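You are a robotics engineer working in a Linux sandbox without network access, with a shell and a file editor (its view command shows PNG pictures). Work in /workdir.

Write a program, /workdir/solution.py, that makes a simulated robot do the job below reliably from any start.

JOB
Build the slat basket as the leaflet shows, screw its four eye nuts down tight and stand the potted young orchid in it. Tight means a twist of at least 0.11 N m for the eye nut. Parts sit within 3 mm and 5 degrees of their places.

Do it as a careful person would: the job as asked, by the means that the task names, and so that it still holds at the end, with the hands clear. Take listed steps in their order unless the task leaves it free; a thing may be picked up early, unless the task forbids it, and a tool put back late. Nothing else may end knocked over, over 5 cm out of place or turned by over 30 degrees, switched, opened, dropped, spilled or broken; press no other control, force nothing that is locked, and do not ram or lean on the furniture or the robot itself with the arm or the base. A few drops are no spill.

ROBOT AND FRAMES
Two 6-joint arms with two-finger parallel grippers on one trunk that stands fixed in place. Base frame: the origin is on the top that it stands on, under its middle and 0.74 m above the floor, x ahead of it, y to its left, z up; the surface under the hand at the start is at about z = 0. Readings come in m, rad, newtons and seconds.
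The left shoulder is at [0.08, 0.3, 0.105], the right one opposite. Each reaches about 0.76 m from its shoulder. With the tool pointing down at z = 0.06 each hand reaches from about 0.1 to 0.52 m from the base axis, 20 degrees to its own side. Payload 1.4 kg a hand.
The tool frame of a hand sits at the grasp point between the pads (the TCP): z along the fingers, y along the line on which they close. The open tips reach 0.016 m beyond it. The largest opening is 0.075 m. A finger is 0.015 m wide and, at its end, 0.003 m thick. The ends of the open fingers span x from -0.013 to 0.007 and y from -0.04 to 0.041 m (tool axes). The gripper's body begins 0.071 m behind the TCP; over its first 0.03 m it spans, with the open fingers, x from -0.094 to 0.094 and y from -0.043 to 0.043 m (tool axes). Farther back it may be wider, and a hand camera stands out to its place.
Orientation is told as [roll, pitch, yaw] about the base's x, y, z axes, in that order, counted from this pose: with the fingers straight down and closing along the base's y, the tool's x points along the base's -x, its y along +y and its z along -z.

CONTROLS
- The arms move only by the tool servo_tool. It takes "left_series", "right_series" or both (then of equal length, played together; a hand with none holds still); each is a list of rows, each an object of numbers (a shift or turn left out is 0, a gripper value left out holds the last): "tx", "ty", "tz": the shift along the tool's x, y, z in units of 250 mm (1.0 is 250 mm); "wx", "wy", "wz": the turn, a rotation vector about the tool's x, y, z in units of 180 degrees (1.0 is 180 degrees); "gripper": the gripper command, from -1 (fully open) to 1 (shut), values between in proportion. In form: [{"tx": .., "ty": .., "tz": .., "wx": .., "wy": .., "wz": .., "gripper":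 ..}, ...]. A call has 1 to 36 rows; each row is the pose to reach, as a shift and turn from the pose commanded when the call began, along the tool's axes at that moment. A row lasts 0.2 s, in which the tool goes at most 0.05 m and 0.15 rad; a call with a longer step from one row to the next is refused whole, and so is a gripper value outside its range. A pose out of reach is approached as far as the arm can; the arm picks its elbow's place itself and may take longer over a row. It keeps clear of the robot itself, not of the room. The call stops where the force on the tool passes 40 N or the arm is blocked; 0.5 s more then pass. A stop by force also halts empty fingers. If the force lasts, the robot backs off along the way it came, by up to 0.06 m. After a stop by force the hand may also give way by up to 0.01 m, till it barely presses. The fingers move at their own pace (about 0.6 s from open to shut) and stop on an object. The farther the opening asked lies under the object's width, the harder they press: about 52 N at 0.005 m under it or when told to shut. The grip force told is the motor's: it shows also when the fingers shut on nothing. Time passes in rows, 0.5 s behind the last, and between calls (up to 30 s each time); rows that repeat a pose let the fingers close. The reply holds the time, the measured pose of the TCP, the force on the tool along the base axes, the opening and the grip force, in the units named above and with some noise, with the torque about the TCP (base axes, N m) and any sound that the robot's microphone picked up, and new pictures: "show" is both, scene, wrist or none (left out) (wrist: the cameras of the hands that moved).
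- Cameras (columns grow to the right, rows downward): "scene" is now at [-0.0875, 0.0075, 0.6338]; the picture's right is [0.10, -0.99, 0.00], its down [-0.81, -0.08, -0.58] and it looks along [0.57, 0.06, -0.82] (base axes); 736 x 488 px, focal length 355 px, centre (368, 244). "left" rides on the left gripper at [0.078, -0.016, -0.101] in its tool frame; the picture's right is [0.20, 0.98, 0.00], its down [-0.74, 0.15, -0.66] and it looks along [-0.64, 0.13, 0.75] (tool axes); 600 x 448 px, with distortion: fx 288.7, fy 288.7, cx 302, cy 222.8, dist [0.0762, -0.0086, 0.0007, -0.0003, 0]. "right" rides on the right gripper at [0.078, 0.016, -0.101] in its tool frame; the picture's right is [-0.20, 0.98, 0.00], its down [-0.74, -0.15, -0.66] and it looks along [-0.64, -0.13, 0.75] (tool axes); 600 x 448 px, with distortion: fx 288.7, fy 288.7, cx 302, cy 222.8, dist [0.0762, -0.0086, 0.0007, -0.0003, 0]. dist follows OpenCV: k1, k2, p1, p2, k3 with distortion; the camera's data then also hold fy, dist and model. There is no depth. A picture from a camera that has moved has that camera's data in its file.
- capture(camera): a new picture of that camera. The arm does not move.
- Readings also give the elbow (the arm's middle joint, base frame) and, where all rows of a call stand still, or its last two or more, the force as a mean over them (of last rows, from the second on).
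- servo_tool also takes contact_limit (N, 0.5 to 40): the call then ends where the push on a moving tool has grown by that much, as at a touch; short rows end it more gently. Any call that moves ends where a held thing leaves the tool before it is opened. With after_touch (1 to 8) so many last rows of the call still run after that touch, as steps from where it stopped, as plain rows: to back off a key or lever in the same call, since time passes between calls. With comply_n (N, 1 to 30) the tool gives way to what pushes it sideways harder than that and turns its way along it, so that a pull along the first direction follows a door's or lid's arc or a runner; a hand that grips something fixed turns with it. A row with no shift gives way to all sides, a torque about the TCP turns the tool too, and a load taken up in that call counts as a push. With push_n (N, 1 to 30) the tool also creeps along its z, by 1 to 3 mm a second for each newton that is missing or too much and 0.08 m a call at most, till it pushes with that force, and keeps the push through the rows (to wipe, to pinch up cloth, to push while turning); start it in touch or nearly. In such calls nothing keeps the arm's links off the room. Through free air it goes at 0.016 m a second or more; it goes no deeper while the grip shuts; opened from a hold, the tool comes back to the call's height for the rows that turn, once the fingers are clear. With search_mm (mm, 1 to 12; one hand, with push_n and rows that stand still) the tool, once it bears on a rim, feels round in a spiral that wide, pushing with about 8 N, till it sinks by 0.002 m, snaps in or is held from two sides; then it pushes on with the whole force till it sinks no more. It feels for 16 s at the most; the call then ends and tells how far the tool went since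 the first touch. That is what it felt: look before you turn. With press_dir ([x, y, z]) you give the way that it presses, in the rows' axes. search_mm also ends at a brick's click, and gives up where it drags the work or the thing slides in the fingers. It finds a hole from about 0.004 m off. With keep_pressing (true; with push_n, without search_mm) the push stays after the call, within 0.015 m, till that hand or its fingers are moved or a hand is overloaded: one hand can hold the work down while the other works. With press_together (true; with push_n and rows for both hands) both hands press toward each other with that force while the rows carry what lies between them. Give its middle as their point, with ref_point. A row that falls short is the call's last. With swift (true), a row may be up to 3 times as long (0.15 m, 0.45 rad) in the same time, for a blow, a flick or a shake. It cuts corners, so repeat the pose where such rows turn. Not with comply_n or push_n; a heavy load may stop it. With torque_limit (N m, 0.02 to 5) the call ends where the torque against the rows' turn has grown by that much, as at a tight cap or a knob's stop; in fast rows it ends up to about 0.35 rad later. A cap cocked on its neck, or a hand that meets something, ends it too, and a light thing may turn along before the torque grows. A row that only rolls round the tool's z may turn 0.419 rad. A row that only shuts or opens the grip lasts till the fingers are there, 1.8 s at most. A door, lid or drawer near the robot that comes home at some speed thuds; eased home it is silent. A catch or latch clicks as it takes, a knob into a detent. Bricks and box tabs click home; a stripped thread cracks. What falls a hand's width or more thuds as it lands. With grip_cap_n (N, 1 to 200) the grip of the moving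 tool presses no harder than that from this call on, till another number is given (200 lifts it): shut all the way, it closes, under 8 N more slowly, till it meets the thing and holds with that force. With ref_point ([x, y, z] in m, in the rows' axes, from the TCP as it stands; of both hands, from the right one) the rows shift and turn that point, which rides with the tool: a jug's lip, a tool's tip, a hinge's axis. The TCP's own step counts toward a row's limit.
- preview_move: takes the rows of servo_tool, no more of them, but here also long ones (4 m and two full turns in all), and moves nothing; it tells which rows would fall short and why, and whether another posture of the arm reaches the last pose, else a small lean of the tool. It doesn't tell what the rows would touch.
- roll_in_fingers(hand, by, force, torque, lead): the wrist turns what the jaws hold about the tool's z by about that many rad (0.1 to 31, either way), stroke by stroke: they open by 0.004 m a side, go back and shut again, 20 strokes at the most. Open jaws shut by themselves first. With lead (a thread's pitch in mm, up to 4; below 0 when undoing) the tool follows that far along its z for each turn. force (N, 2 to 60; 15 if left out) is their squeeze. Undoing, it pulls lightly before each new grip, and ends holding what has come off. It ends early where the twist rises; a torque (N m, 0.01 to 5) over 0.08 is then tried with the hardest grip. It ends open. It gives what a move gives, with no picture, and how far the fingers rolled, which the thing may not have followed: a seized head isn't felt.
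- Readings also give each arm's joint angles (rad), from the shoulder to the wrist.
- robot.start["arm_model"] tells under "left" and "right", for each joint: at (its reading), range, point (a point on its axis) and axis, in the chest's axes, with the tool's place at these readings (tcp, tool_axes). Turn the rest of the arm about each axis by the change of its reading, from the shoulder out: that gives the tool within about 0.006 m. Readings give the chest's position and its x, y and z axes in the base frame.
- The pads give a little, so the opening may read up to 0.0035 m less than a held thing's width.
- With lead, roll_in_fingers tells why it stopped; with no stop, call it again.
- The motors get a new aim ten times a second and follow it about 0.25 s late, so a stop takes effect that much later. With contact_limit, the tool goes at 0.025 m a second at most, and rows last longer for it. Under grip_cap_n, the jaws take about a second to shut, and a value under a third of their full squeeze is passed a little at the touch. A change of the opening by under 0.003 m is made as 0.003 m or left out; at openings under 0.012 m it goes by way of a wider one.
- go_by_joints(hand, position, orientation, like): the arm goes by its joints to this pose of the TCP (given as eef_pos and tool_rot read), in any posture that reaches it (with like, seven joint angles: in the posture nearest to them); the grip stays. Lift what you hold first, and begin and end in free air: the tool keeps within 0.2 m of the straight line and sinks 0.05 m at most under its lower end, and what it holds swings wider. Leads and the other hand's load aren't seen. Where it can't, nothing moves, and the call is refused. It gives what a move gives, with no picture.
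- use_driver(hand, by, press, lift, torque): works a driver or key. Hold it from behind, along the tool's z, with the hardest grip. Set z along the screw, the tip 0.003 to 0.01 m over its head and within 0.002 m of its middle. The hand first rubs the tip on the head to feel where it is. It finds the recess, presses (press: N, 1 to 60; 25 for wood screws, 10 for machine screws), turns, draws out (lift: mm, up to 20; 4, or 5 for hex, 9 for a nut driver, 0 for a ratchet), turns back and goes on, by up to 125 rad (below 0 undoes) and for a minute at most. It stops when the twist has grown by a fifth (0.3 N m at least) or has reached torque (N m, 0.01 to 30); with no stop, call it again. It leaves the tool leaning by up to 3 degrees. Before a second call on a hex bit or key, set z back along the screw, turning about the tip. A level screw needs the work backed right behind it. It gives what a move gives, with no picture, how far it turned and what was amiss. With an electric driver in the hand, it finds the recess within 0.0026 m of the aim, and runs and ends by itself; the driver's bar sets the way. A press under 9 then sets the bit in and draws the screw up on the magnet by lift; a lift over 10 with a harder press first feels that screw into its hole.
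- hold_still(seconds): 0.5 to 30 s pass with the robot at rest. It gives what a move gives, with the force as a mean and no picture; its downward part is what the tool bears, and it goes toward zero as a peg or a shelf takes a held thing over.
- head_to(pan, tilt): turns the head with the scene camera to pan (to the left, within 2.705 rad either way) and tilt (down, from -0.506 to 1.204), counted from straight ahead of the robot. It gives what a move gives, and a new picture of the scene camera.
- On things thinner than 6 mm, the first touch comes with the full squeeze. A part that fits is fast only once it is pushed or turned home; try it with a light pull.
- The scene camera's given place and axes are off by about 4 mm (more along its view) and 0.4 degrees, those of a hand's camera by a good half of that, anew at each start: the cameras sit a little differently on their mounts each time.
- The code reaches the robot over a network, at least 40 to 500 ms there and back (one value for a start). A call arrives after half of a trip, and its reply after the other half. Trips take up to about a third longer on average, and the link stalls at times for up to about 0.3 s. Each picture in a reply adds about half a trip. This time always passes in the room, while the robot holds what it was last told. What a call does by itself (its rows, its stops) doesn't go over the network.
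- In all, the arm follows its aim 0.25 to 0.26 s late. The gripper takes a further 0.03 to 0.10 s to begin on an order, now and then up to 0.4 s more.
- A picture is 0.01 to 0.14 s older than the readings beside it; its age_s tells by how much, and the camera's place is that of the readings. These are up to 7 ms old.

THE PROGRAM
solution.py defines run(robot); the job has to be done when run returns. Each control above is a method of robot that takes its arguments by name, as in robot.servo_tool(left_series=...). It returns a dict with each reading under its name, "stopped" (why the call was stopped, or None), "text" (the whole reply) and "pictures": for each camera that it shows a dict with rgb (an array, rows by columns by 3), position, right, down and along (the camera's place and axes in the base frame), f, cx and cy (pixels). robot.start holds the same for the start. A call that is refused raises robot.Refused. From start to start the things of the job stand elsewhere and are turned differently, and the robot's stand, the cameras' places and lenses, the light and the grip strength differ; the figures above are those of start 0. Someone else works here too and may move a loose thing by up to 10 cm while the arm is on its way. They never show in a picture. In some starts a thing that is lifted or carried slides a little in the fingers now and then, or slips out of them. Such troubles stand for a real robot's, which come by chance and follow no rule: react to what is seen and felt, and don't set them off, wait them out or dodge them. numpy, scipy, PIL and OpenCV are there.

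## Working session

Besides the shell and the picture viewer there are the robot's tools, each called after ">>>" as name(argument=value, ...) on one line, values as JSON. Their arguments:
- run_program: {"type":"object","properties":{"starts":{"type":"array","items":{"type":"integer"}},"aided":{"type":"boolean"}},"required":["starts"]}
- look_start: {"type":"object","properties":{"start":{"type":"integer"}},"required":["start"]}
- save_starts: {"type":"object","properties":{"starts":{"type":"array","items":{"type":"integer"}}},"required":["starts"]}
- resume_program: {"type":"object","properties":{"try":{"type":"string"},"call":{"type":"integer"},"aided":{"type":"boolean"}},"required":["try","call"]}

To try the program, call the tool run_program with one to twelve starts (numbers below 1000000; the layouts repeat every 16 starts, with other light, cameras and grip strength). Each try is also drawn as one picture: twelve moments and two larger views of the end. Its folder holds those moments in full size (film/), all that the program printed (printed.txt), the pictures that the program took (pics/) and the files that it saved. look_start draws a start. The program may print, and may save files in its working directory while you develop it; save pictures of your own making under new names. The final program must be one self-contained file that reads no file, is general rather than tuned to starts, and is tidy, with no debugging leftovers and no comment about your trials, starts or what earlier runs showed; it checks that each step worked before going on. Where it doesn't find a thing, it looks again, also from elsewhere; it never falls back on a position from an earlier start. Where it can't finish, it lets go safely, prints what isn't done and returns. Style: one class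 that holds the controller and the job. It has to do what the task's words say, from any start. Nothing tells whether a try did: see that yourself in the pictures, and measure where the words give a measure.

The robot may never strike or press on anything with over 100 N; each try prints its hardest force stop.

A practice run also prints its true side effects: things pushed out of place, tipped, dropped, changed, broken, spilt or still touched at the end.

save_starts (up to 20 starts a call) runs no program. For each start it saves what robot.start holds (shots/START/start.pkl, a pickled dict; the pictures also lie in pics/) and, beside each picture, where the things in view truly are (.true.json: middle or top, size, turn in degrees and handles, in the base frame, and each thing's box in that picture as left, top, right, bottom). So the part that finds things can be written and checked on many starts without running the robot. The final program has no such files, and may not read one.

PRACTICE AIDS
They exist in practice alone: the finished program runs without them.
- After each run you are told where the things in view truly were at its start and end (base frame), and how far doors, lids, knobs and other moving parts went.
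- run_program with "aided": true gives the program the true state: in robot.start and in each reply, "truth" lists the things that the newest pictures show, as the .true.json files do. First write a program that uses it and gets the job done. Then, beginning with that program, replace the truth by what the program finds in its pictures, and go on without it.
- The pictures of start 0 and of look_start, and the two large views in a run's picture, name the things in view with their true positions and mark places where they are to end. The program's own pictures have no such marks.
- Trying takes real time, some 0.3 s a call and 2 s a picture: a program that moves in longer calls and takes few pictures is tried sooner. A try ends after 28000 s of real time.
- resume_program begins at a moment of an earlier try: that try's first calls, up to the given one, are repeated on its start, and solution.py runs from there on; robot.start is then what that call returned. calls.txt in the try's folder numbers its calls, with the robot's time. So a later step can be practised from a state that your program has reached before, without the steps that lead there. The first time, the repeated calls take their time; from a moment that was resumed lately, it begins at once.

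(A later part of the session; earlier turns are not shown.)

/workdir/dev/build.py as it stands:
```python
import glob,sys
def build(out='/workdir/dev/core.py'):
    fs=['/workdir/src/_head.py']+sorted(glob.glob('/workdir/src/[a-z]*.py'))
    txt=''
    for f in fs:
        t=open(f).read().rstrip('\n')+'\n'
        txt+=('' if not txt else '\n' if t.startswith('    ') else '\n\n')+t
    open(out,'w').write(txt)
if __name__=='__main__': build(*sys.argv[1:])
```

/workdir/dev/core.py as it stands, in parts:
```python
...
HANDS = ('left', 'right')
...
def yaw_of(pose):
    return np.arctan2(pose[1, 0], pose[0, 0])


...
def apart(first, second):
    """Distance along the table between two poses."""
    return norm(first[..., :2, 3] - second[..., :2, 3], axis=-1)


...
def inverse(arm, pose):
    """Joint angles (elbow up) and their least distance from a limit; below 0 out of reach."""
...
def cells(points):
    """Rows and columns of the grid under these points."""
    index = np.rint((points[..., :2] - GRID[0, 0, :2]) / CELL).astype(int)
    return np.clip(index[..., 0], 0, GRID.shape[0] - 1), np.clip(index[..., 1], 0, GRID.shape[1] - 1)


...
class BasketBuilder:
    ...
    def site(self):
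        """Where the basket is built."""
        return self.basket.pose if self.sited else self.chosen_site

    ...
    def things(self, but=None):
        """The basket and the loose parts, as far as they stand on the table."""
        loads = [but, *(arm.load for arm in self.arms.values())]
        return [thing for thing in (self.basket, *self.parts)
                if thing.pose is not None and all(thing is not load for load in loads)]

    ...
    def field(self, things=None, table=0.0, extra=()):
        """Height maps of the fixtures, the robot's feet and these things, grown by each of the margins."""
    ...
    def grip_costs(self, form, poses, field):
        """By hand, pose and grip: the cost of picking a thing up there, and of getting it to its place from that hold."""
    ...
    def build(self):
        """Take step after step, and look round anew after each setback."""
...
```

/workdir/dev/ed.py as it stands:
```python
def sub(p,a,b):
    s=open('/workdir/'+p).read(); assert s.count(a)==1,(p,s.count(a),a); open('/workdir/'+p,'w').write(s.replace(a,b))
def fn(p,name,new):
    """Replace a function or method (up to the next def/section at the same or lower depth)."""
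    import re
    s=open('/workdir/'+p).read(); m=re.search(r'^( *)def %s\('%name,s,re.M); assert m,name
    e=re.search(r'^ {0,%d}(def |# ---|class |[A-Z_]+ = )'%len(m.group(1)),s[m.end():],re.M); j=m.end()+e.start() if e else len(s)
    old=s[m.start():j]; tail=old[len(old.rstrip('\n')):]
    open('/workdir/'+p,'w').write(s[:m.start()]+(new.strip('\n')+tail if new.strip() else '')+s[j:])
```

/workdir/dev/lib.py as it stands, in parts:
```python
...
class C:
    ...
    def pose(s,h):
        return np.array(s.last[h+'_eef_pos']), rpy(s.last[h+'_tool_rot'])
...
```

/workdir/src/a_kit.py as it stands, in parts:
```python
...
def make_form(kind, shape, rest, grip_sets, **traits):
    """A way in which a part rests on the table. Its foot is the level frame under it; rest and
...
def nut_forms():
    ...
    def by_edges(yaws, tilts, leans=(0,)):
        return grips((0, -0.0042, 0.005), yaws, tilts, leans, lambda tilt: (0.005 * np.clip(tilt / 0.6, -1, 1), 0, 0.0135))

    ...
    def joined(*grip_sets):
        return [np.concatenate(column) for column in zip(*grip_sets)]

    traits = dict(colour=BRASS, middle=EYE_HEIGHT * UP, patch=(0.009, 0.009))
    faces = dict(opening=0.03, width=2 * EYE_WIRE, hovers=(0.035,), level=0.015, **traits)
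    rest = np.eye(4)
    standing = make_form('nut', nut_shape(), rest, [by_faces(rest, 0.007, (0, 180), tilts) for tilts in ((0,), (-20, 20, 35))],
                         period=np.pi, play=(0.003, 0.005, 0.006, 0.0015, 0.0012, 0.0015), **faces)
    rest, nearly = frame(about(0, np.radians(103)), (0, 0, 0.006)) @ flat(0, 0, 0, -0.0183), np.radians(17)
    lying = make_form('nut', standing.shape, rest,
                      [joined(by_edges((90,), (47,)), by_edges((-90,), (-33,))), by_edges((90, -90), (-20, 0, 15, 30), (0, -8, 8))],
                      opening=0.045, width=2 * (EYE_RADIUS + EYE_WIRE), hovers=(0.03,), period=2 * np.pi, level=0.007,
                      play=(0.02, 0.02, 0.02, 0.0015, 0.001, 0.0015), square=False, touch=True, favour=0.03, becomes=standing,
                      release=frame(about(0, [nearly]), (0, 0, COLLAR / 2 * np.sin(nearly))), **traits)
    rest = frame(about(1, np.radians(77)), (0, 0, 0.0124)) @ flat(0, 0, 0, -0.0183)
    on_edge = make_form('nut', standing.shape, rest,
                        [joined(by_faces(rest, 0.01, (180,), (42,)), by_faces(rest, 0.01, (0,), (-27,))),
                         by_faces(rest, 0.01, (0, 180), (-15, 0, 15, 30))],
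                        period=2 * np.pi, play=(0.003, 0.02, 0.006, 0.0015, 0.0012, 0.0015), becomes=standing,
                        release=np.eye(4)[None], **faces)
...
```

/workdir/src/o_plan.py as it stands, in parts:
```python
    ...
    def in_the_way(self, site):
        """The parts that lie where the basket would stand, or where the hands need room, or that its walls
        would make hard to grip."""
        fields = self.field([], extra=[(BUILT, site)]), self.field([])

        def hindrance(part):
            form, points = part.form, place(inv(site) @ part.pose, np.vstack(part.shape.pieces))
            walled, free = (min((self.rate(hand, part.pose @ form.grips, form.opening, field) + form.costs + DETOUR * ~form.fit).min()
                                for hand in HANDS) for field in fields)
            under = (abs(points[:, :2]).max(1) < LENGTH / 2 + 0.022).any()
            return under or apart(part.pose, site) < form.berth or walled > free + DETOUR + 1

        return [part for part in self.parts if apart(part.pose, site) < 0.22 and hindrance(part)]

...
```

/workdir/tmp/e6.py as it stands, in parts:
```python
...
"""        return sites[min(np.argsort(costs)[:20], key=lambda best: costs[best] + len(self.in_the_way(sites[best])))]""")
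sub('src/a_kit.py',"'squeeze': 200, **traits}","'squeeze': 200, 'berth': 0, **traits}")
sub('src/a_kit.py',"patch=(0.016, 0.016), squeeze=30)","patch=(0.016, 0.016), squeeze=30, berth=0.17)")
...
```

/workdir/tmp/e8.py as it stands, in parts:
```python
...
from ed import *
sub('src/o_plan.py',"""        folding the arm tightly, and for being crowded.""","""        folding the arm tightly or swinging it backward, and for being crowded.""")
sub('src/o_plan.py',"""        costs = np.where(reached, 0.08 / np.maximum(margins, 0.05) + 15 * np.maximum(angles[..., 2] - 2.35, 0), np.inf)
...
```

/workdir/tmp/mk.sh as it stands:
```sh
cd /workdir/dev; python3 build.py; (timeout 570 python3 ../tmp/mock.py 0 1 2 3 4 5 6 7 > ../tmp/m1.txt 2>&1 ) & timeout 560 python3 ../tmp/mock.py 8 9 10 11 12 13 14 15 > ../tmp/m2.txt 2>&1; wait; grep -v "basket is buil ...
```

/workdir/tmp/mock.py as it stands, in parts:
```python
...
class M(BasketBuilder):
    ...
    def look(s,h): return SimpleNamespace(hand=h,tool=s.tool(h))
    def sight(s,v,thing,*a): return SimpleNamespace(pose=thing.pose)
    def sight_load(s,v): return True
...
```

View /workdir/tmp/o.png

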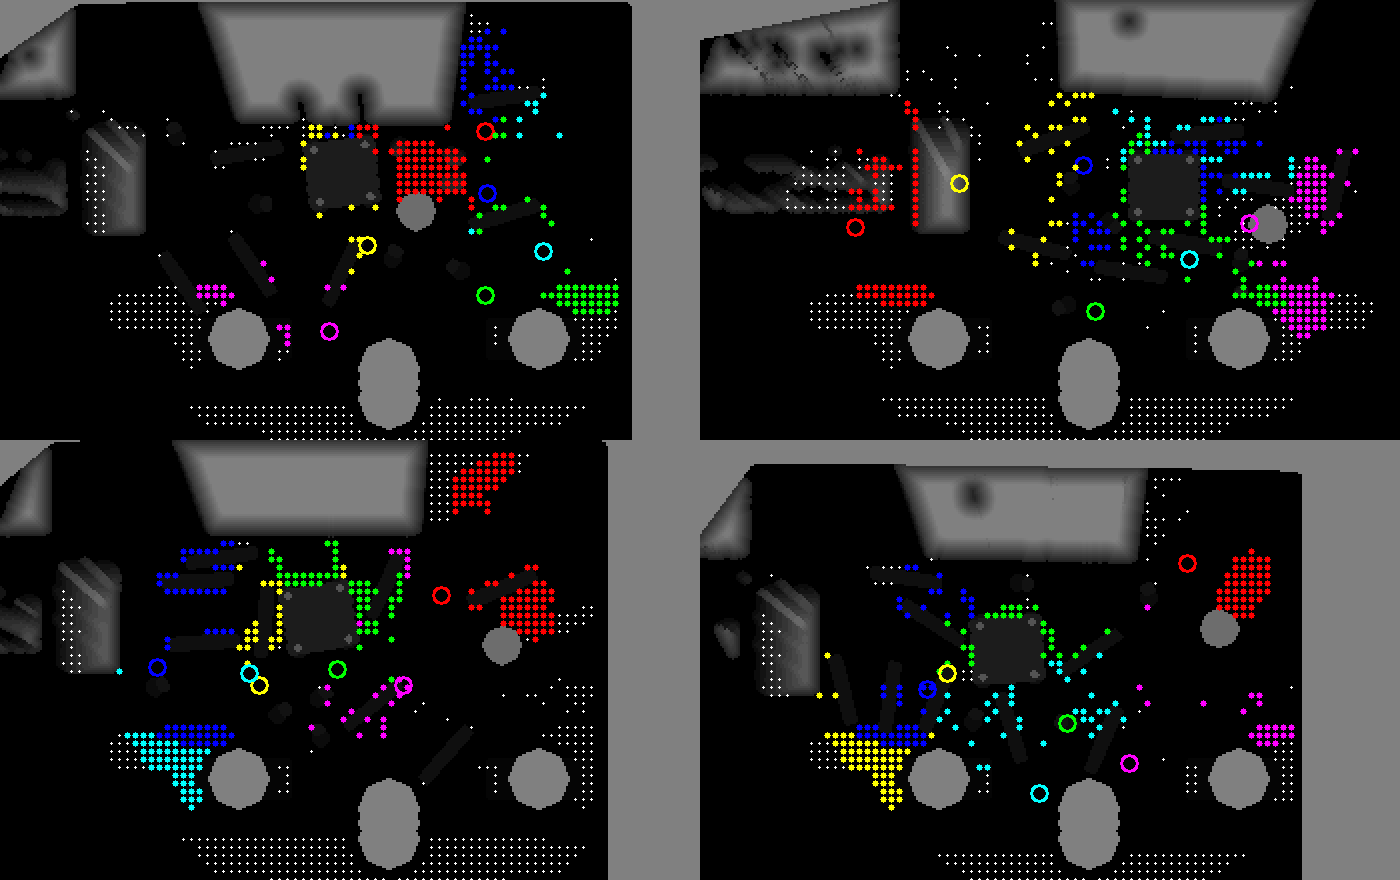

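```bash
cd /workdir; bash tmp/mk.sh
```

```text
Traceback (most recent call last):
  File "/workdir/dev/../tmp/mock.py", line 73, in <module>
    try: s.build()
         ~~~~~~~^^
  File "/workdir/dev/core.py", line 1784, in build
    well = (well or self.attempt(self.empty_hands) and self.attempt(self.survey)) and self.attempt(*self.next_step())
                                                                                      ~~~~~~~~~~~~^^^^^^^^^^^^^^^^^^^
  File "/workdir/dev/core.py", line 1768, in attempt
    action(*arguments)
    ~~~~~~^^^^^^^^^^^^
  File "/workdir/dev/core.py", line 1544, in add
    {'nut': self.mount_nut, 'orchid': self.stand_orchid}.get(kind, self.thread_slat)(hand, *way)
    ~~~~~~~~~~~~~~~~~~~~~~~~~~~~~~~~~~~~~~~~~~~~~~~~~~~~~~~~~~~~~~~~~~~~~~~~~~~~~~~~^^^^^^^^^^^^
  File "/workdir/dev/core.py", line 1603, in thread_slat
    basket = self.onto_rods(hand, raised(pose, LAYER / 2 - pose[2, 3]), holes, ROD_TOP - 0.004, 8)
  File "/workdir/dev/../tmp/mock.py", line 63, in onto_rods
    def onto_rods(s,h,pose,holes,entered,tries): return super().onto_rods(h,pose,holes,0.09,tries)
                                                        ~~~~~~~~~~~~~~~~~^^^^^^^^^^^^^^^^^^^^^^^^^
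  File "/workdir/dev/core.py", line 1586, in onto_rods
    basket = self.bring_over(hand, raised(pose, ROD_TOP + 0.007))
  File "/workdir/dev/core.py", line 1573, in bring_over
    basket, found = self.compare(hand, doubt)
                    ~~~~~~~~~~~~^^^^^^^^^^^^^
  File "/workdir/dev/core.py", line 1565, in compare
    basket = self.sight_basket(view, doubt)
  File "/workdir/dev/core.py", line 1554, in sight_basket
    if not fit or merit(fit) < LIKELY + 0.2:
                  ~~~~~^^^^^
  File "/workdir/dev/core.py", line 763, in merit
    return fit.edges + fit.colour
           ^^^^^^^^^
AttributeError: 'types.SimpleNamespace' object has no attribute 'edges'
Traceback (most recent call last):
  File "/workdir/dev/../tmp/mock.py", line 73, in <module>
    try: s.build()
         ~~~~~~~^^
  File "/workdir/dev/core.py", line 1784, in build
    well = (well or self.attempt(self.empty_hands) and self.attempt(self.survey)) and self.attempt(*self.next_step())
                                                                                      ~~~~~~~~~~~~^^^^^^^^^^^^^^^^^^^
  File "/workdir/dev/core.py", line 1768, in attempt
    action(*arguments)
    ~~~~~~^^^^^^^^^^^^
  File "/workdir/dev/core.py", line 1544, in add
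    {'nut': self.mount_nut, 'orchid': self.stand_orchid}.get(kind, self.thread_slat)(hand, *way)
    ~~~~~~~~~~~~~~~~~~~~~~~~~~~~~~~~~~~~~~~~~~~~~~~~~~~~~~~~~~~~~~~~~~~~~~~~~~~~~~~~^^^^^^^^^^^^
  File "/workdir/dev/core.py", line 1603, in thread_slat
    basket = self.onto_rods(hand, raised(pose, LAYER / 2 - pose[2, 3]), holes, ROD_TOP - 0.004, 8)
  File "/workdir/dev/../tmp/mock.py", line 63, in onto_rods
    def onto_rods(s,h,pose,holes,entered,tries): return super().onto_rods(h,pose,holes,0.09,tries)
                                                        ~~~~~~~~~~~~~~~~~^^^^^^^^^^^^^^^^^^^^^^^^^
  File "/workdir/dev/core.py", line 1586, in onto_rods
    basket = self.bring_over(hand, raised(pose, ROD_TOP + 0.007))
  File "/workdir/dev/core.py", line 1573, in bring_over
    basket, found = self.compare(hand, doubt)
                    ~~~~~~~~~~~~^^^^^^^^^^^^^
  File "/workdir/dev/core.py", line 1565, in compare
    basket = self.sight_basket(view, doubt)
  File "/workdir/dev/core.py", line 1554, in sight_basket
    if not fit or merit(fit) < LIKELY + 0.2:
                  ~~~~~^^^^^
  File "/workdir/dev/core.py", line 763, in merit
    return fit.edges + fit.colour
           ^^^^^^^^^
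AttributeError: 'types.SimpleNamespace' object has no attribute 'edges'
```

```bash
cd /workdir; sed -i 's/return SimpleNamespace(pose=thing.pose)/return SimpleNamespace(pose=thing.pose,edges=1,colour=1)/' tmp/mock.py; bash tmp/mk.sh
```

```text
0 cpu 20 sim 554 calls 258 pics 103 site(0.25,0.12,0;5.5s) R:p15.0* CROWD8@17/20v R:n~14.0*v
1 cpu 19 sim 532 calls 248 pics 101 site(0.22,0.09,120;3.8s) L:n~11.5v
2 cpu 19 sim 553 calls 254 pics 103 site(0.28,-0.12,30;2.8s)
3 cpu 17 sim 537 calls 246 pics 100 site(0.23,0.00,90;2.5s) R:n~14.0*v R:n~14.6*v
4 cpu 20 sim 538 calls 255 pics 103 site(0.23,0.00,90;3.3s)
5 cpu 20 sim 558 calls 258 pics 103 site(0.20,-0.09,60;3.7s) R:p7.1*v
6 cpu 20 sim 608 calls 280 pics 110 site(0.23,0.12,135;3.4s) R:p6.3v R:p7.4*v R:n~8.1v
7 cpu 22 sim 592 calls 279 pics 109 site(0.28,0.12,135;3.4s) R:p6.2v R:p6.3*v
8 cpu 21 sim 552 calls 252 pics 103 site(0.22,-0.06,60;6.5s) L:n~9.4v
Setback: there is no way to grip the nut.
FAIL
9 cpu 17 sim 549 calls 247 pics 97 site(0.22,-0.12,120;3.5s) L:d6.9v L:d7.0v
10 cpu 17 sim 513 calls 243 pics 100 site(0.22,-0.09,60;2.9s) R:n~20.7*v
11 cpu 18 sim 541 calls 257 pics 103 site(0.25,-0.03,105;2.9s) L:d9.2*v
12 cpu 21 sim 562 calls 259 pics 103 site(0.22,0.06,120;4.5s)
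13 cpu 21 sim 569 calls 267 pics 106 site(0.22,-0.03,90;4.1s) L:d6.5*v L:n~10.5v
14 cpu 16 sim 587 calls 266 pics 106 site(0.22,0.06,120;2.8s) R:n~14.1*v
15 cpu 21 sim 546 calls 247 pics 100 site(0.25,-0.03,105;2.6s)
```

```bash
cd /workdir; cat > tmp/m7.py <<'E'
import sys; sys.path.insert(0,'/workdir/tmp')
from mock import *
class S(M):
    def dismiss(s,t):
        print('dismiss',t.form.kind,t.pose[:3,3],np.degrees(yaw_of(t.pose)),s.site[:3,3]); f=s.field(s.things(but=t))
        c=s.grip_costs(t.form,t.pose[None],f)[:,0]; print(c.round(0))
        for h in HANDS: print(inverse(s.arms[h],t.pose@t.form.grips)[1].round(2))
        im=np.dstack([(np.clip(s.field()[0]/0.15,0,1)*228).astype(np.uint8)]*3); im=cv2.resize(im,None,fx=2,fy=2,interpolation=0); r,c=cells(t.pose[:3,3]); cv2.circle(im,(int(2*c),int(2*r)),8,(0,0,255),1)
        cv2.imwrite('/workdir/tmp/o.png',im[::-1,::-1]); raise SystemExit
S(int(sys.argv[1])).build()
E
python3 tmp/m7.py 9
```

```text
dismiss nut [ 0.4436 -0.1168  0.0101] -80.00000000000003 [ 0.215 -0.12   0.   ]
[[83. 75. inf inf inf inf inf inf inf inf inf inf 89. inf 82. inf inf inf inf inf inf inf inf inf inf inf]
 [82. inf inf inf inf 80. 81. 81. 80. 81. 81. 88. 81. 89. inf inf inf inf inf inf inf inf inf inf inf inf]]
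[ 0.68  0.12 -1.   -1.   -1.   -1.   -1.   -1.   -1.   -1.   -1.   -1.    0.65 -1.    0.1  -1.    0.04 -1.   -1.    0.01 -1.   -1.   -1.   -1.   -1.   -1.  ]
[ 0.74 -0.73 -1.   -1.   -1.    0.37  0.3   0.43  0.76  0.69  0.82  1.09  1.07  1.04 -0.73 -0.8  -0.64 -0.76 -0.83 -0.69 -0.81 -0.86 -0.75 -0.86 -0.9  -0.82]
```

View /workdir/tmp/o.png

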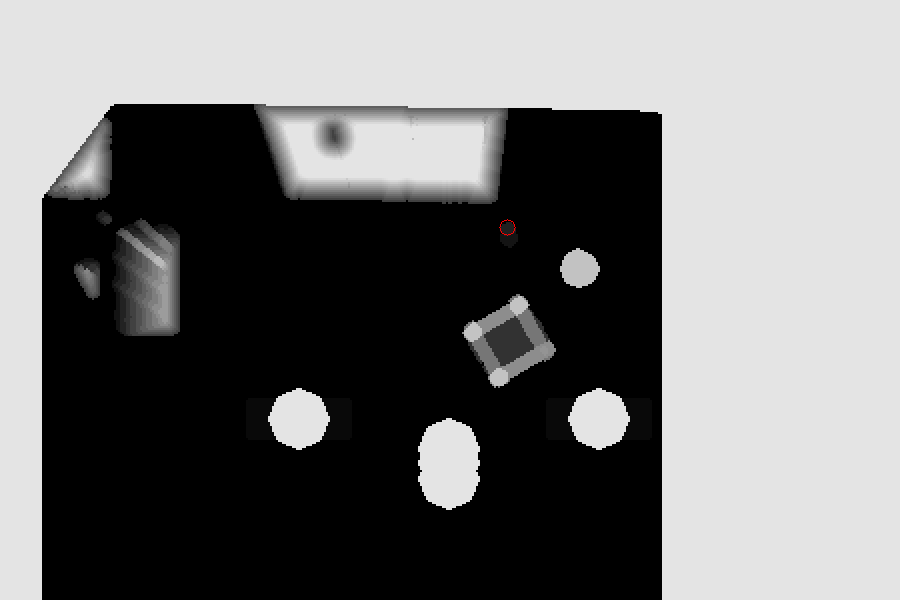

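```bash
cd /workdir; cat > tmp/e9.py <<'E'
import sys; sys.path.insert(0,'/workdir/dev')
from ed import *
sub('src/o_plan.py',"apart(part.pose, site) < 0.22 and","apart(part.pose, site) < 0.3 and")
sub('src/a_kit.py','''    lying = make_form('nut', standing.shape, rest,
                      [joined(by_edges((90,), (47,)), by_edges((-90,), (-33,))), by_edges((90, -90), (-20, 0, 15, 30), (0, -8, 8))],
''','''    askew, costs = by_edges((60, 120, -60, -120), (-20, 0, 15, 30))
    lying = make_form('nut', standing.shape, rest,
                      [joined(by_edges((90,), (47,)), by_edges((-90,), (-33,))),
                       by_edges((90, -90), (-20, 0, 15, 30), (0, -8, 8)), (askew, costs + 3)],
''')
E
python3 tmp/e9.py; python3 dev/build.py; cd dev; python3 ../tmp/mock.py 9 10 | cut -c1-900; cat ../solution.py
```

```text
The basket is built and the orchid stands in it.
9 cpu 20 sim 634 calls 291 pics 115 site(0.23,-0.12,75;3.5s) R:p1.5 v(0.49,-0.21) L:f0.4 L:d1.3 L:d6.9 v(0.27,0.11) R:d0.7 R:p0.4 R:p0.5 L:d1.8 L:d7.0 v(0.30,0.15) R:d0.8 R:p0.5 L:p1.1 R:n~12.6* v(0.32,0.05) R:n~6.4 v(0.19,0.14) R:n1.0 R:n~13.2* v(0.52,-0.25) R:n~6.4 v(0.21,0.08) R:n0.9 L:n~13.6* v(0.33,0.16) L:n~6.4 v(0.32,0.03) R:n1.3 L:n~13.7* v(0.31,0.21) L:n~6.4 v(0.32,0.03) R:n1.3 R:o0.5 CROWD6@20/22
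The basket is built and the orchid stands in it.
10 cpu 17 sim 513 calls 243 pics 100 site(0.22,-0.09,60;3.5s) R:f0.4 R:d0.7 R:d1.4 R:p0.4 R:p0.4 L:d0.5 L:d1.5 R:p0.8 R:p1.4 R:n~7.5 v(0.33,-0.27) R:n0.6 R:n~12.2* v(0.32,0.06) R:n~6.4 v(0.41,-0.13) R:n0.8 R:n~12.6* v(0.37,-0.32) R:n~6.4 v(0.41,-0.15) R:n0.8 R:n~20.7* v(0.42,-0.18) R:n~6.6 v(0.38,-0.32) R:n0.7 R:o0.5 CROWD6@25/27
import sys; sys.path.insert(0,'/workdir/dev')
def run(robot):
    from tr import go
    go(robot,2600)
```

>>> run_program(starts=[40,41,42,43,44,45,46,47], aided=true)

```text
start 40: the program ran to its end; ended at 1289 s after 558 calls; force stops 1, the hardest at 45 N; side effects: none; picture: runs/038_start40/film.png
truly, at the start (base frame, m): slat basket floor middle [0.361, 0.132, 0.049], turned -91.0 degrees; dark slat middle [0.166, 0.069, 0.008], turned -163.0 degrees; dark slat middle [0.337, 0.383, 0.008], turned -105.0 degrees; pale slat middle [0.466, -0.025, 0.008], turned -111.0 degrees; pale slat middle [0.216, -0.309, 0.008], turned -84.0 degrees; dark slat middle [0.168, 0.301, 0.008], turned -59.0 degrees; dark slat middle [0.437, 0.4, 0.008], turned 38.0 degrees; pale slat middle [0.588, -0.246, 0.008], turned 160.0 degrees; pale slat middle [0.145, -0.203, 0.008], turned 86.0 degrees; potted young orchid middle [0.38, -0.124, 0.06], turned -48.0 degrees; eye nut middle [0.187, 0.158, 0.006], turned 153.0 degrees; eye nut middle [0.485, 0.275, 0.006], turned 96.0 degrees; eye nut middle [0.387, -0.012, 0.006], turned 128.0 degrees; eye nut middle [0.152, -0.089, 0.006], turned 27.0 degrees; blue mister middle [0.401, 0.512, 0.042], turned -90.0 degrees; blue mister middle [0.453, 0.512, 0.042], turned -90.0 degrees
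truly, at the end (base frame, m): slat basket floor middle [0.206, 0.029, 0.049], turned -90.0 degrees; dark slat middle [0.205, 0.081, 0.037], turned 0.0 degrees; dark slat middle [0.205, 0.081, 0.067], turned 180.0 degrees; pale slat middle [0.154, 0.03, 0.082], turned -91.0 degrees; pale slat middle [0.257, 0.029, 0.052], turned 90.0 degrees; dark slat middle [0.205, -0.023, 0.067], turned 0.0 degrees; dark slat middle [0.205, -0.023, 0.037], turned 0.0 degrees; pale slat middle [0.154, 0.029, 0.052], turned -90.0 degrees; pale slat middle [0.257, 0.03, 0.082], turned 89.0 degrees; potted young orchid middle [0.207, 0.029, 0.09], turned -19.0 degrees; eye nut middle [0.154, 0.081, 0.108], turned 3.0 degrees; eye nut middle [0.257, -0.023, 0.108], turned 3.0 degrees; eye nut middle [0.258, 0.081, 0.108], turned -159.0 degrees; eye nut middle [0.153, -0.023, 0.108], turned -51.0 degrees
calls 558 sim 1289 real 1643 left {'orchid': 0, 'dark slat': 0, 'pale slat': 0, 'nut': 0}
325 grasp: the nut is not in the fingers
432 lay: something lies under the nut
436 lay: something lies under the nut
440 lay: something lies under the nut
444 lay: something lies under the nut
448 lay: something lies under the nut
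452 lay: something lies under the nut
456 lay: something lies under the nut
460 lay: something lies under the nut
464 lay: something lies under the nut
468 lay: something lies under the nut

start 41: the program ran to its end; ended at 1447 s after 555 calls; force stops 1, the hardest at 44 N; side effects: none; picture: runs/038_start41/film.png
truly, at the start (base frame, m): slat basket floor middle [0.318, 0.162, 0.049], turned -86.0 degrees; dark slat middle [0.222, 0.396, 0.008], turned -9.0 degrees; dark slat middle [0.222, 0.302, 0.008], turned 159.0 degrees; pale slat middle [0.315, -0.005, 0.008], turned -56.0 degrees; pale slat middle [0.163, 0.153, 0.008], turned 17.0 degrees; dark slat middle [0.463, 0.366, 0.008], turned 82.0 degrees; dark slat middle [0.236, 0.49, 0.008], turned 13.0 degrees; pale slat middle [0.372, 0.312, 0.008], turned -123.0 degrees; pale slat middle [0.14, -0.033, 0.008], turned 156.0 degrees; potted young orchid middle [0.366, -0.266, 0.06], turned -27.0 degrees; eye nut middle [0.455, 0.134, 0.006], turned 154.0 degrees; eye nut middle [0.177, 0.229, 0.006], turned -105.0 degrees; eye nut middle [0.431, -0.125, 0.006], turned -80.0 degrees; eye nut middle [0.172, 0.04, 0.006], turned -5.0 degrees; slat basket leaflet middle [0.597, 0.113, 0.133], turned -91.0 degrees; blue mister middle [0.403, 0.562, 0.042], turned -90.0 degrees
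truly, at the end (base frame, m): slat basket floor middle [0.251, -0.093, 0.049], turned -134.0 degrees; dark slat middle [0.287, -0.056, 0.037], turned -45.0 degrees; dark slat middle [0.215, -0.13, 0.067], turned 135.0 degrees; pale slat middle [0.213, -0.057, 0.082], turned -135.0 degrees; pale slat middle [0.287, -0.129, 0.082], turned 46.0 degrees; dark slat middle [0.215, -0.13, 0.037], turned 136.0 degrees; dark slat middle [0.287, -0.056, 0.067], turned -44.0 degrees; pale slat middle [0.214, -0.057, 0.052], turned 46.0 degrees; pale slat middle [0.288, -0.129, 0.052], turned 46.0 degrees; potted young orchid middle [0.252, -0.092, 0.09], turned 18.0 degrees; eye nut middle [0.252, -0.166, 0.108], turned 84.0 degrees; eye nut middle [0.324, -0.092, 0.108], turned 110.0 degrees; eye nut middle [0.25, -0.019, 0.108], turned 174.0 degrees; eye nut middle [0.177, -0.093, 0.108], turned -60.0 degrees
calls 555 sim 1447 real 1706 left {'orchid': 0, 'dark slat': 0, 'pale slat': 0, 'nut': 0}
260 grasp: the nut is not in the fingers
266 grasp: the fingers met something at the nut
360 lay: the nut is not in the fingers
465 lay: the arm was stopped on its way

start 42: the program ran to its end; ended at 1484 s after 574 calls; force stops 0; side effects: none; picture: runs/038_start42/film.png
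truly, at the start (base frame, m): slat basket floor middle [0.275, -0.061, 0.049], turned 8.0 degrees; dark slat middle [0.384, 0.208, 0.008], turned -98.0 degrees; dark slat middle [0.189, 0.128, 0.008], turned 92.0 degrees; pale slat middle [0.326, -0.306, 0.008], turned -176.0 degrees; pale slat middle [0.209, -0.318, 0.008], turned 94.0 degrees; dark slat middle [0.47, 0.087, 0.008], turned -103.0 degrees; dark slat middle [0.43, -0.059, 0.008], turned 145.0 degrees; pale slat middle [0.435, -0.352, 0.008], turned 87.0 degrees; pale slat middle [0.467, -0.204, 0.008], turned -120.0 degrees; potted young orchid middle [0.379, -0.505, 0.06], turned -162.0 degrees; eye nut middle [0.138, 0.03, 0.006], turned -162.0 degrees; eye nut middle [0.132, 0.177, 0.006], turned -75.0 degrees; eye nut middle [0.289, -0.198, 0.006], turned 94.0 degrees; eye nut middle [0.56, -0.298, 0.006], turned 109.0 degrees; blue mister middle [0.401, 0.362, 0.042], turned -90.0 degrees; blue mister middle [0.453, 0.362, 0.042], turned -90.0 degrees
truly, at the end (base frame, m): slat basket floor middle [0.21, -0.088, 0.049], turned 61.0 degrees; dark slat middle [0.236, -0.042, 0.037], turned -28.0 degrees; dark slat middle [0.186, -0.134, 0.067], turned -28.0 degrees; pale slat middle [0.165, -0.063, 0.052], turned -118.0 degrees; pale slat middle [0.256, -0.112, 0.082], turned -118.0 degrees; dark slat middle [0.186, -0.134, 0.037], turned -28.0 degrees; dark slat middle [0.235, -0.042, 0.067], turned 152.0 degrees; pale slat middle [0.257, -0.113, 0.052], turned -118.0 degrees; pale slat middle [0.165, -0.063, 0.082], turned -119.0 degrees; potted young orchid middle [0.211, -0.087, 0.09], turned -86.0 degrees; eye nut middle [0.231, -0.159, 0.108], turned -79.0 degrees; eye nut middle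 [0.189, -0.018, 0.108], turned -54.0 degrees; eye nut middle [0.14, -0.109, 0.108], turned -75.0 degrees; eye nut middle [0.281, -0.067, 0.108], turned -82.0 degrees
calls 574 sim 1484 real 1807 left {'orchid': 0, 'dark slat': 0, 'pale slat': 0, 'nut': 0}
159 take: the arm was stopped on its way
329 grasp: the fingers met something at the nut
332 take: the arm was stopped on its way
336 grasp: the arm was stopped on its way
340 grasp: the arm was stopped on its way
345 take: the arm was stopped on its way
348 take: the arm was stopped on its way
444 grasp: the nut is not in the fingers
453 grasp: the fingers met something at the nut
539 take: the orchid is not where it was seen

start 43: the program ran to its end; ended at 518 s after 166 calls; force stops 0; side effects: none; picture: runs/038_start43/film.png
truly, at the start (base frame, m): slat basket floor middle [0.351, 0.044, 0.049], turned -92.0 degrees; dark slat middle [0.39, 0.325, 0.008], turned -61.0 degrees; dark slat middle [0.15, 0.296, 0.008], turned 109.0 degrees; pale slat middle [0.153, 0.038, 0.008], turned -22.0 degrees; pale slat middle [0.22, -0.208, 0.008], turned 91.0 degrees; dark slat middle [0.264, 0.32, 0.008], turned 93.0 degrees; dark slat middle [0.289, 0.212, 0.008], turned 171.0 degrees; pale slat middle [0.36, -0.155, 0.008], turned -118.0 degrees; pale slat middle [0.469, -0.269, 0.008], turned 83.0 degrees; potted young orchid middle [0.463, -0.113, 0.06], turned -154.0 degrees; eye nut middle [0.341, 0.156, 0.006], turned 119.0 degrees; eye nut middle [0.169, 0.125, 0.006], turned -35.0 degrees; eye nut middle [0.267, -0.148, 0.006], turned -99.0 degrees; eye nut middle [0.475, 0.107, 0.006], turned -160.0 degrees; blue mister middle [0.401, 0.462, 0.042], turned -90.0 degrees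; blue mister middle [0.453, 0.462, 0.042], turned -90.0 degrees
truly, at the end (base frame, m): slat basket floor middle [0.23, 0.036, 0.049], turned -76.0 degrees; dark slat middle [0.217, 0.087, 0.038], turned 15.0 degrees; dark slat middle [0.15, 0.296, 0.008], turned 109.0 degrees; pale slat middle [0.18, 0.024, 0.053], turned -76.0 degrees; pale slat middle [0.22, -0.208, 0.008], turned 91.0 degrees; dark slat middle [0.217, 0.087, 0.068], turned 14.0 degrees; dark slat middle [0.242, -0.014, 0.038], turned -166.0 degrees; pale slat middle [0.36, -0.155, 0.008], turned -118.0 degrees; pale slat middle [0.281, 0.05, 0.053], turned 104.0 degrees; potted young orchid middle [0.463, -0.113, 0.06], turned -154.0 degrees; eye nut middle [0.341, 0.156, 0.006], turned 119.0 degrees; eye nut middle [0.339, -0.402, 0.006], turned -170.0 degrees; eye nut middle [0.267, -0.148, 0.006], turned -99.0 degrees; eye nut middle [0.475, 0.107, 0.006], turned -160.0 degrees
calls 166 sim 518 real 590 left {'orchid': 1, 'dark slat': 1, 'pale slat': 2, 'nut': 4}
96 take: a pose is out of reach
135 choose_grip: there is no way to grip the dark slat
137 choose_grip: there is no way to grip the dark slat
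147 choose_grip: there is no way to grip the dark slat
150 choose_grip: there is no way to grip the dark slat
154 choose_grip: there is no way to grip the dark slat
157 choose_grip: there is no way to grip the dark slat
159 choose_grip: there is no way to grip the dark slat
160 choose_grip: there is no way to grip the dark slat
161 choose_grip: there is no way to grip the dark slat
162 choose_grip: there is no way to grip the dark slat
163 choose_grip: there is no way to grip the dark slat

start 44: the program ran to its end; ended at 1297 s after 509 calls; force stops 0; side effects: none; picture: runs/038_start44/film.png
truly, at the start (base frame, m): slat basket floor middle [0.356, 0.05, 0.049], turned -91.0 degrees; dark slat middle [0.224, 0.192, 0.008], turned 55.0 degrees; dark slat middle [0.197, 0.38, 0.008], turned -63.0 degrees; pale slat middle [0.339, -0.157, 0.008], turned -93.0 degrees; pale slat middle [0.485, 0.061, 0.008], turned -62.0 degrees; dark slat middle [0.416, 0.225, 0.008], turned -93.0 degrees; dark slat middle [0.473, 0.35, 0.008], turned 98.0 degrees; pale slat middle [0.246, -0.134, 0.008], turned -22.0 degrees; pale slat middle [0.465, -0.186, 0.008], turned -36.0 degrees; potted young orchid middle [0.269, -0.327, 0.06], turned -32.0 degrees; eye nut middle [0.37, 0.243, 0.006], turned -89.0 degrees; eye nut middle [0.248, 0.047, 0.006], turned -124.0 degrees; eye nut middle [0.272, -0.055, 0.006], turned 171.0 degrees; eye nut middle [0.477, -0.28, 0.006], turned 137.0 degrees; blue mister middle [0.401, 0.462, 0.042], turned -90.0 degrees; blue mister middle [0.453, 0.462, 0.042], turned -90.0 degrees
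truly, at the end (base frame, m): slat basket floor middle [0.215, 0.055, 0.049], turned -65.0 degrees; dark slat middle [0.237, 0.008, 0.037], turned 25.0 degrees; dark slat middle [0.193, 0.102, 0.067], turned 25.0 degrees; pale slat middle [0.168, 0.033, 0.082], turned -65.0 degrees; pale slat middle [0.262, 0.077, 0.052], turned -65.0 degrees; dark slat middle [0.237, 0.009, 0.067], turned 25.0 degrees; dark slat middle [0.192, 0.102, 0.037], turned -155.0 degrees; pale slat middle [0.168, 0.033, 0.052], turned -65.0 degrees; pale slat middle [0.262, 0.078, 0.082], turned 115.0 degrees; potted young orchid middle [0.216, 0.055, 0.09], turned 24.0 degrees; eye nut middle [0.284, 0.03, 0.108], turned 21.0 degrees; eye nut middle [0.24, 0.125, 0.108], turned 177.0 degrees; eye nut middle [0.19, -0.014, 0.108], turned -11.0 degrees; eye nut middle [0.146, 0.08, 0.108], turned -2.0 degrees
calls 509 sim 1296 real 1611 left {'orchid': 0, 'dark slat': 0, 'pale slat': 0, 'nut': 0}

start 45: the program ran to its end; ended at 1530 s after 580 calls; force stops 0; side effects: none; picture: runs/038_start45/film.png
truly, at the start (base frame, m): slat basket floor middle [0.424, 0.04, 0.049], turned -148.0 degrees; dark slat middle [0.172, 0.07, 0.008], turned 167.0 degrees; dark slat middle [0.151, 0.208, 0.008], turned 118.0 degrees; pale slat middle [0.366, -0.09, 0.008], turned -7.0 degrees; pale slat middle [0.211, -0.061, 0.008], turned -39.0 degrees; dark slat middle [0.486, 0.233, 0.008], turned -114.0 degrees; dark slat middle [0.385, 0.233, 0.008], turned 94.0 degrees; pale slat middle [0.409, -0.233, 0.008], turned 68.0 degrees; pale slat middle [0.552, -0.259, 0.008], turned 170.0 degrees; potted young orchid middle [0.155, -0.215, 0.06], turned 84.0 degrees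; eye nut middle [0.317, 0.303, 0.006], turned -37.0 degrees; eye nut middle [0.189, 0.347, 0.006], turned -15.0 degrees; eye nut middle [0.306, -0.21, 0.006], turned 109.0 degrees; eye nut middle [0.334, 0.182, 0.006], turned 158.0 degrees; blue mister middle [0.401, 0.462, 0.042], turned -90.0 degrees; blue mister middle [0.453, 0.462, 0.042], turned -90.0 degrees
truly, at the end (base frame, m): slat basket floor middle [0.201, 0.073, 0.049], turned -66.0 degrees; dark slat middle [0.18, 0.12, 0.067], turned -157.0 degrees; dark slat middle [0.222, 0.025, 0.037], turned 24.0 degrees; pale slat middle [0.249, 0.093, 0.052], turned -66.0 degrees; pale slat middle [0.154, 0.052, 0.052], turned -67.0 degrees; dark slat middle [0.222, 0.025, 0.067], turned -157.0 degrees; dark slat middle [0.181, 0.12, 0.037], turned -156.0 degrees; pale slat middle [0.154, 0.052, 0.082], turned 114.0 degrees; pale slat middle [0.249, 0.093, 0.082], turned -67.0 degrees; potted young orchid middle [0.202, 0.072, 0.09], turned 82.0 degrees; eye nut middle [0.175, 0.004, 0.108], turned -179.0 degrees; eye nut middle [0.133, 0.099, 0.108], turned 150.0 degrees; eye nut middle [0.27, 0.046, 0.108], turned 22.0 degrees; eye nut middle [0.228, 0.141, 0.108], turned 173.0 degrees
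calls 580 sim 1530 real 1793 left {'orchid': 0, 'dark slat': 0, 'pale slat': 0, 'nut': 0}
540 take: the orchid is not where it was seen
550 take: the orchid is not in the fingers

start 46: the program ran to its end; ended at 1376 s after 561 calls; force stops 1, the hardest at 41 N; side effects: none; picture: runs/038_start46/film.png
truly, at the start (base frame, m): slat basket floor middle [0.325, -0.079, 0.049], turned -84.0 degrees; dark slat middle [0.389, 0.196, 0.008], turned 92.0 degrees; dark slat middle [0.163, 0.159, 0.008], turned 127.0 degrees; pale slat middle [0.332, -0.379, 0.008], turned 21.0 degrees; pale slat middle [0.35, -0.259, 0.008], turned -78.0 degrees; dark slat middle [0.351, 0.085, 0.008], turned 164.0 degrees; dark slat middle [0.456, 0.134, 0.008], turned 85.0 degrees; pale slat middle [0.505, -0.413, 0.008], turned -155.0 degrees; pale slat middle [0.489, -0.147, 0.008], turned -94.0 degrees; potted young orchid middle [0.171, -0.203, 0.06], turned 20.0 degrees; eye nut middle [0.176, -0.075, 0.006], turned -140.0 degrees; eye nut middle [0.441, 0.265, 0.006], turned -133.0 degrees; eye nut middle [0.51, -0.327, 0.006], turned 47.0 degrees; eye nut middle [0.267, -0.207, 0.006], turned 41.0 degrees; blue mister middle [0.401, 0.362, 0.042], turned -90.0 degrees; blue mister middle [0.453, 0.362, 0.042], turned -90.0 degrees
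truly, at the end (base frame, m): slat basket floor middle [0.239, 0.025, 0.049], turned -111.0 degrees; dark slat middle [0.257, 0.074, 0.067], turned 159.0 degrees; dark slat middle [0.22, -0.023, 0.037], turned -21.0 degrees; pale slat middle [0.19, 0.044, 0.052], turned 68.0 degrees; pale slat middle [0.191, 0.044, 0.082], turned 69.0 degrees; dark slat middle [0.257, 0.074, 0.037], turned 159.0 degrees; dark slat middle [0.22, -0.023, 0.067], turned 159.0 degrees; pale slat middle [0.286, 0.006, 0.052], turned -111.0 degrees; pale slat middle [0.287, 0.007, 0.082], turned -111.0 degrees; potted young orchid middle [0.24, 0.026, 0.09], turned -15.0 degrees; eye nut middle [0.306, 0.055, 0.108], turned -167.0 degrees; eye nut middle [0.209, 0.093, 0.108], turned 179.0 degrees; eye nut middle [0.269, -0.042, 0.108], turned 91.0 degrees; eye nut middle [0.171, -0.004, 0.108], turned 135.0 degrees
calls 561 sim 1376 real 1659 left {'orchid': 0, 'dark slat': 0, 'pale slat': 0, 'nut': 0}

start 47: the program ran to its end; ended at 1362 s after 534 calls; force stops 0; side effects: none; picture: runs/038_start47/film.png
truly, at the start (base frame, m): slat basket floor middle [0.37, 0.007, 0.049], turned -91.0 degrees; dark slat middle [0.158, 0.049, 0.008], turned 180.0 degrees; dark slat middle [0.252, 0.152, 0.008], turned 140.0 degrees; pale slat middle [0.355, -0.384, 0.008], turned 124.0 degrees; pale slat middle [0.488, -0.08, 0.008], turned 78.0 degrees; dark slat middle [0.525, 0.267, 0.008], turned 74.0 degrees; dark slat middle [0.398, 0.16, 0.008], turned -125.0 degrees; pale slat middle [0.434, -0.305, 0.008], turned -93.0 degrees; pale slat middle [0.506, -0.284, 0.008], turned -89.0 degrees; potted young orchid middle [0.262, -0.241, 0.06], turned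 98.0 degrees; eye nut middle [0.096, 0.174, 0.006], turned -157.0 degrees; eye nut middle [0.143, -0.063, 0.006], turned 63.0 degrees; eye nut middle [0.211, -0.127, 0.006], turned -156.0 degrees; eye nut middle [0.36, -0.186, 0.006], turned 22.0 degrees; blue mister middle [0.401, 0.362, 0.042], turned -90.0 degrees; blue mister middle [0.453, 0.362, 0.042], turned -90.0 degrees
truly, at the end (base frame, m): slat basket floor middle [0.235, -0.042, 0.049], turned -77.0 degrees; dark slat middle [0.247, -0.092, 0.037], turned 13.0 degrees; dark slat middle [0.247, -0.093, 0.067], turned 12.0 degrees; pale slat middle [0.286, -0.03, 0.052], turned -77.0 degrees; pale slat middle [0.184, -0.053, 0.082], turned 102.0 degrees; dark slat middle [0.224, 0.008, 0.067], turned 12.0 degrees; dark slat middle [0.224, 0.008, 0.037], turned -167.0 degrees; pale slat middle [0.184, -0.054, 0.052], turned -78.0 degrees; pale slat middle [0.286, -0.031, 0.082], turned -78.0 degrees; potted young orchid middle [0.235, -0.042, 0.09], turned -175.0 degrees; eye nut middle [0.297, -0.081, 0.108], turned 110.0 degrees; eye nut middle [0.274, 0.02, 0.108], turned -159.0 degrees; eye nut middle [0.173, -0.003, 0.108], turned -6.0 degrees; eye nut middle [0.196, -0.104, 0.108], turned -67.0 degrees
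calls 534 sim 1362 real 1626 left {'orchid': 0, 'dark slat': 0, 'pale slat': 0, 'nut': 0}
```

```bash
cd /workdir; W=230 tmp/lg 038_start43 88 137 | tail -60
```

```text
 110  315.4    > compare right
 110  315.4     sight_load True [ 0.   0.2 -0.2] [-0.   0.  -0.1]
 110  315.4     sight floor n260 e0.87 c0.83 s1.1(229.2,30.9,0.0 y105 t0) moved [-1.2  0.1  0. ] TRUE d(-0.8,-5.1) z49.0 yaw-76 tilt0
 110  315.4    < compare [(229.2,30.9,0.0 y105 t0) (1.2,-55.1,104.6 y0 t0)] cpu 1.0
 113  319.2    > lower right (280.5,40.2,109.6 y-75 t20) 0 0.0700 5
 114  320.8    < lower 0.0005 cpu 0.0
 115  321.7    > compare right
 115  321.7     sight_load True [-0.  0. -0.] [ 0. -0. -0.]
 115  321.7     sight floor n276 e0.83 c0.84 s4.4(229.1,31.0,1.0 y105 t0) moved [-0.1  0.1  1. ] TRUE d(-0.9,-5.0) z49.0 yaw-76 tilt0
 115  321.7    < compare [(229.1,31.0,1.0 y105 t0) (-0.3,-52.7,94.0 y-0 t1)] cpu 1.5
 115  321.7   < onto_rods (229.1,31.0,1.0 y105 t0) cpu 5.1
 115  321.7   > lower right (281.4,40.8,67.7 y-75 t20) 0 0.2000 10
 116  325.7   < lower 0.0008 cpu 0.0
 117  327.2 > add dark slat
 117  327.2  > choose_grip [dark slat(148.8,295.1,7.5 y110 t0) dark slat(263.6,319.2,7.5 y93 t0)]
 117  327.2  < choose_grip [left dark slat(263.6,319.2,7.5 y93 t0) 2] cpu 0.1
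 117  327.2  > take left dark slat(263.6,319.2,7.5 y93 t0) 2
 119  336.1   sight dark slat n83 e0.96 c0.99 s2.5(253.3,315.1,6.3 y94 t0) moved [-10.3  -4.1  -1.2] TRUE d(-10.7,-4.9) z8.0 yaw93 tilt0
 119  336.1   holes 0.86431545
 119  336.1   > grasp left dark slat(253.3,315.1,6.3 y94 t0) 2
 121  338.8    > lower left (255.6,315.3,20.5 y-86 t8) 0 0.1200 8
 122  340.2    < lower 0.0000 cpu 0.0
 124  343.1   sight_load True [ 0.  -0.3  0.4] [ 1.7 -0.5 -0.3]
 124  343.1  < take True cpu 1.1
 124  343.1  > choose_way left dark slat
 124  343.1  < choose_way [[2 1] (52.0,0.0,67.5 y-90 t0)] cpu 0.0
 124  343.1  > thread_slat left [2 1] (52.0,0.0,67.5 y-90 t0)
 124  343.1   > onto_rods left (52.0,0.0,7.5 y-90 t0) [-0.052   0.     -0.0075  0.052   0.     -0.0075] 0.0930 8
 125  347.6    > compare left 0.0060
 125  347.6     sight_load True [-0.  -0.5 -0.1] [-0.4  0.1  0.6]
 125  347.6     sight floor n324 e0.81 c0.94 s5.1(228.2,30.6,0.3 y104 t1) moved [-0.9 -0.4  0.3] TRUE d(-1.8,-5.4) z49.0 yaw-76 tilt0
 125  347.6    < compare [(228.2,30.6,0.3 y104 t1) (54.7,2.0,114.1 y-90 t1)] cpu 1.7
 126  350.5    > compare left 0.0020
 126  350.5     sight_load True [-0.   0.3 -0.1] [ 0.4 -0.1 -0.5]
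 126  350.5     sight floor n331 e0.79 c0.94 s6.8(228.5,30.8,0.3 y105 t1) moved [0.3 0.2 0.3] TRUE d(-1.5,-5.2) z49.0 yaw-76 tilt0
 126  350.5    < compare [(228.5,30.8,0.3 y105 t1) (54.2,2.9,110.6 y-90 t1)] cpu 1.1
 127  352.8    > compare left 0.0020
 127  352.8     sight_load True [-0. -0.  0.] [ 0.  0. -0.]
 127  352.8     sight floor n331 e0.79 c0.95 s6.1(228.6,31.0,0.3 y105 t1) moved [0.1 0.2 0.3] TRUE d(-1.4,-5.0) z49.0 yaw-76 tilt0
 127  352.8    < compare [(228.6,31.0,0.3 y105 t1) (54.0,2.6,110.6 y-90 t1)] cpu 1.0
 131  357.8    > lower left (217.2,82.3,110.5 y-165 t1) 0 0.0700 5
 132  359.3    < lower 0.0008 cpu 0.0
 133  360.2    > compare left
 133  360.2     sight_load True [-0.  -0.1  0. ] [-0.   0.   0.1]
 133  360.2     sight floor n316 e0.76 c0.92 s3.1(228.1,30.3,-0.4 y105 t0) moved [-0.5 -0.7 -0.4] TRUE d(-1.9,-5.7) z49.0 yaw-76 tilt0
 133  360.2    < compare [(228.1,30.3,-0.4 y105 t0) (52.7,-0.1,96.6 y-90 t0)] cpu 2.3
 133  360.2   < onto_rods (228.1,30.3,-0.4 y105 t0) cpu 6.5
 133  360.2   > lower left (217.1,81.4,81.8 y-165 t1) 0 0.2000 10
 134  364.5   < lower 0.0010 cpu 0.0
 135  366.0 > add dark slat
 135  366.0  > choose_grip [dark slat(148.8,295.1,7.5 y110 t0)]
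 135  366.0   !! Setback there is no way to grip the dark slat
 135  366.0 > survey
 137  371.1  > find_basket view
 137  371.1  < find_basket True cpu 0.3
 137  371.1  parts ['orchid(466.1,-115.4,0.0 y0 t0)1.89', 'pale slat(221.3,-227.8,11.9 y92 t1)1.96', 'pale slat(359.5,-157.5,7.5 y62 t0)1.93', 'nut~(327.5,146.4,10.1 y120 t77)1.92', 'nut~(284.4,-153.0,10.1 y-100 t77)1.92', 'nut~(4
 137  371.1 > add dark slat
 137  371.1  > choose_grip [dark slat(148.3,294.5,7.5 y111 t0)]
 137  371.1   !! Setback there is no way to grip the dark slat
 137  371.1 > survey
```

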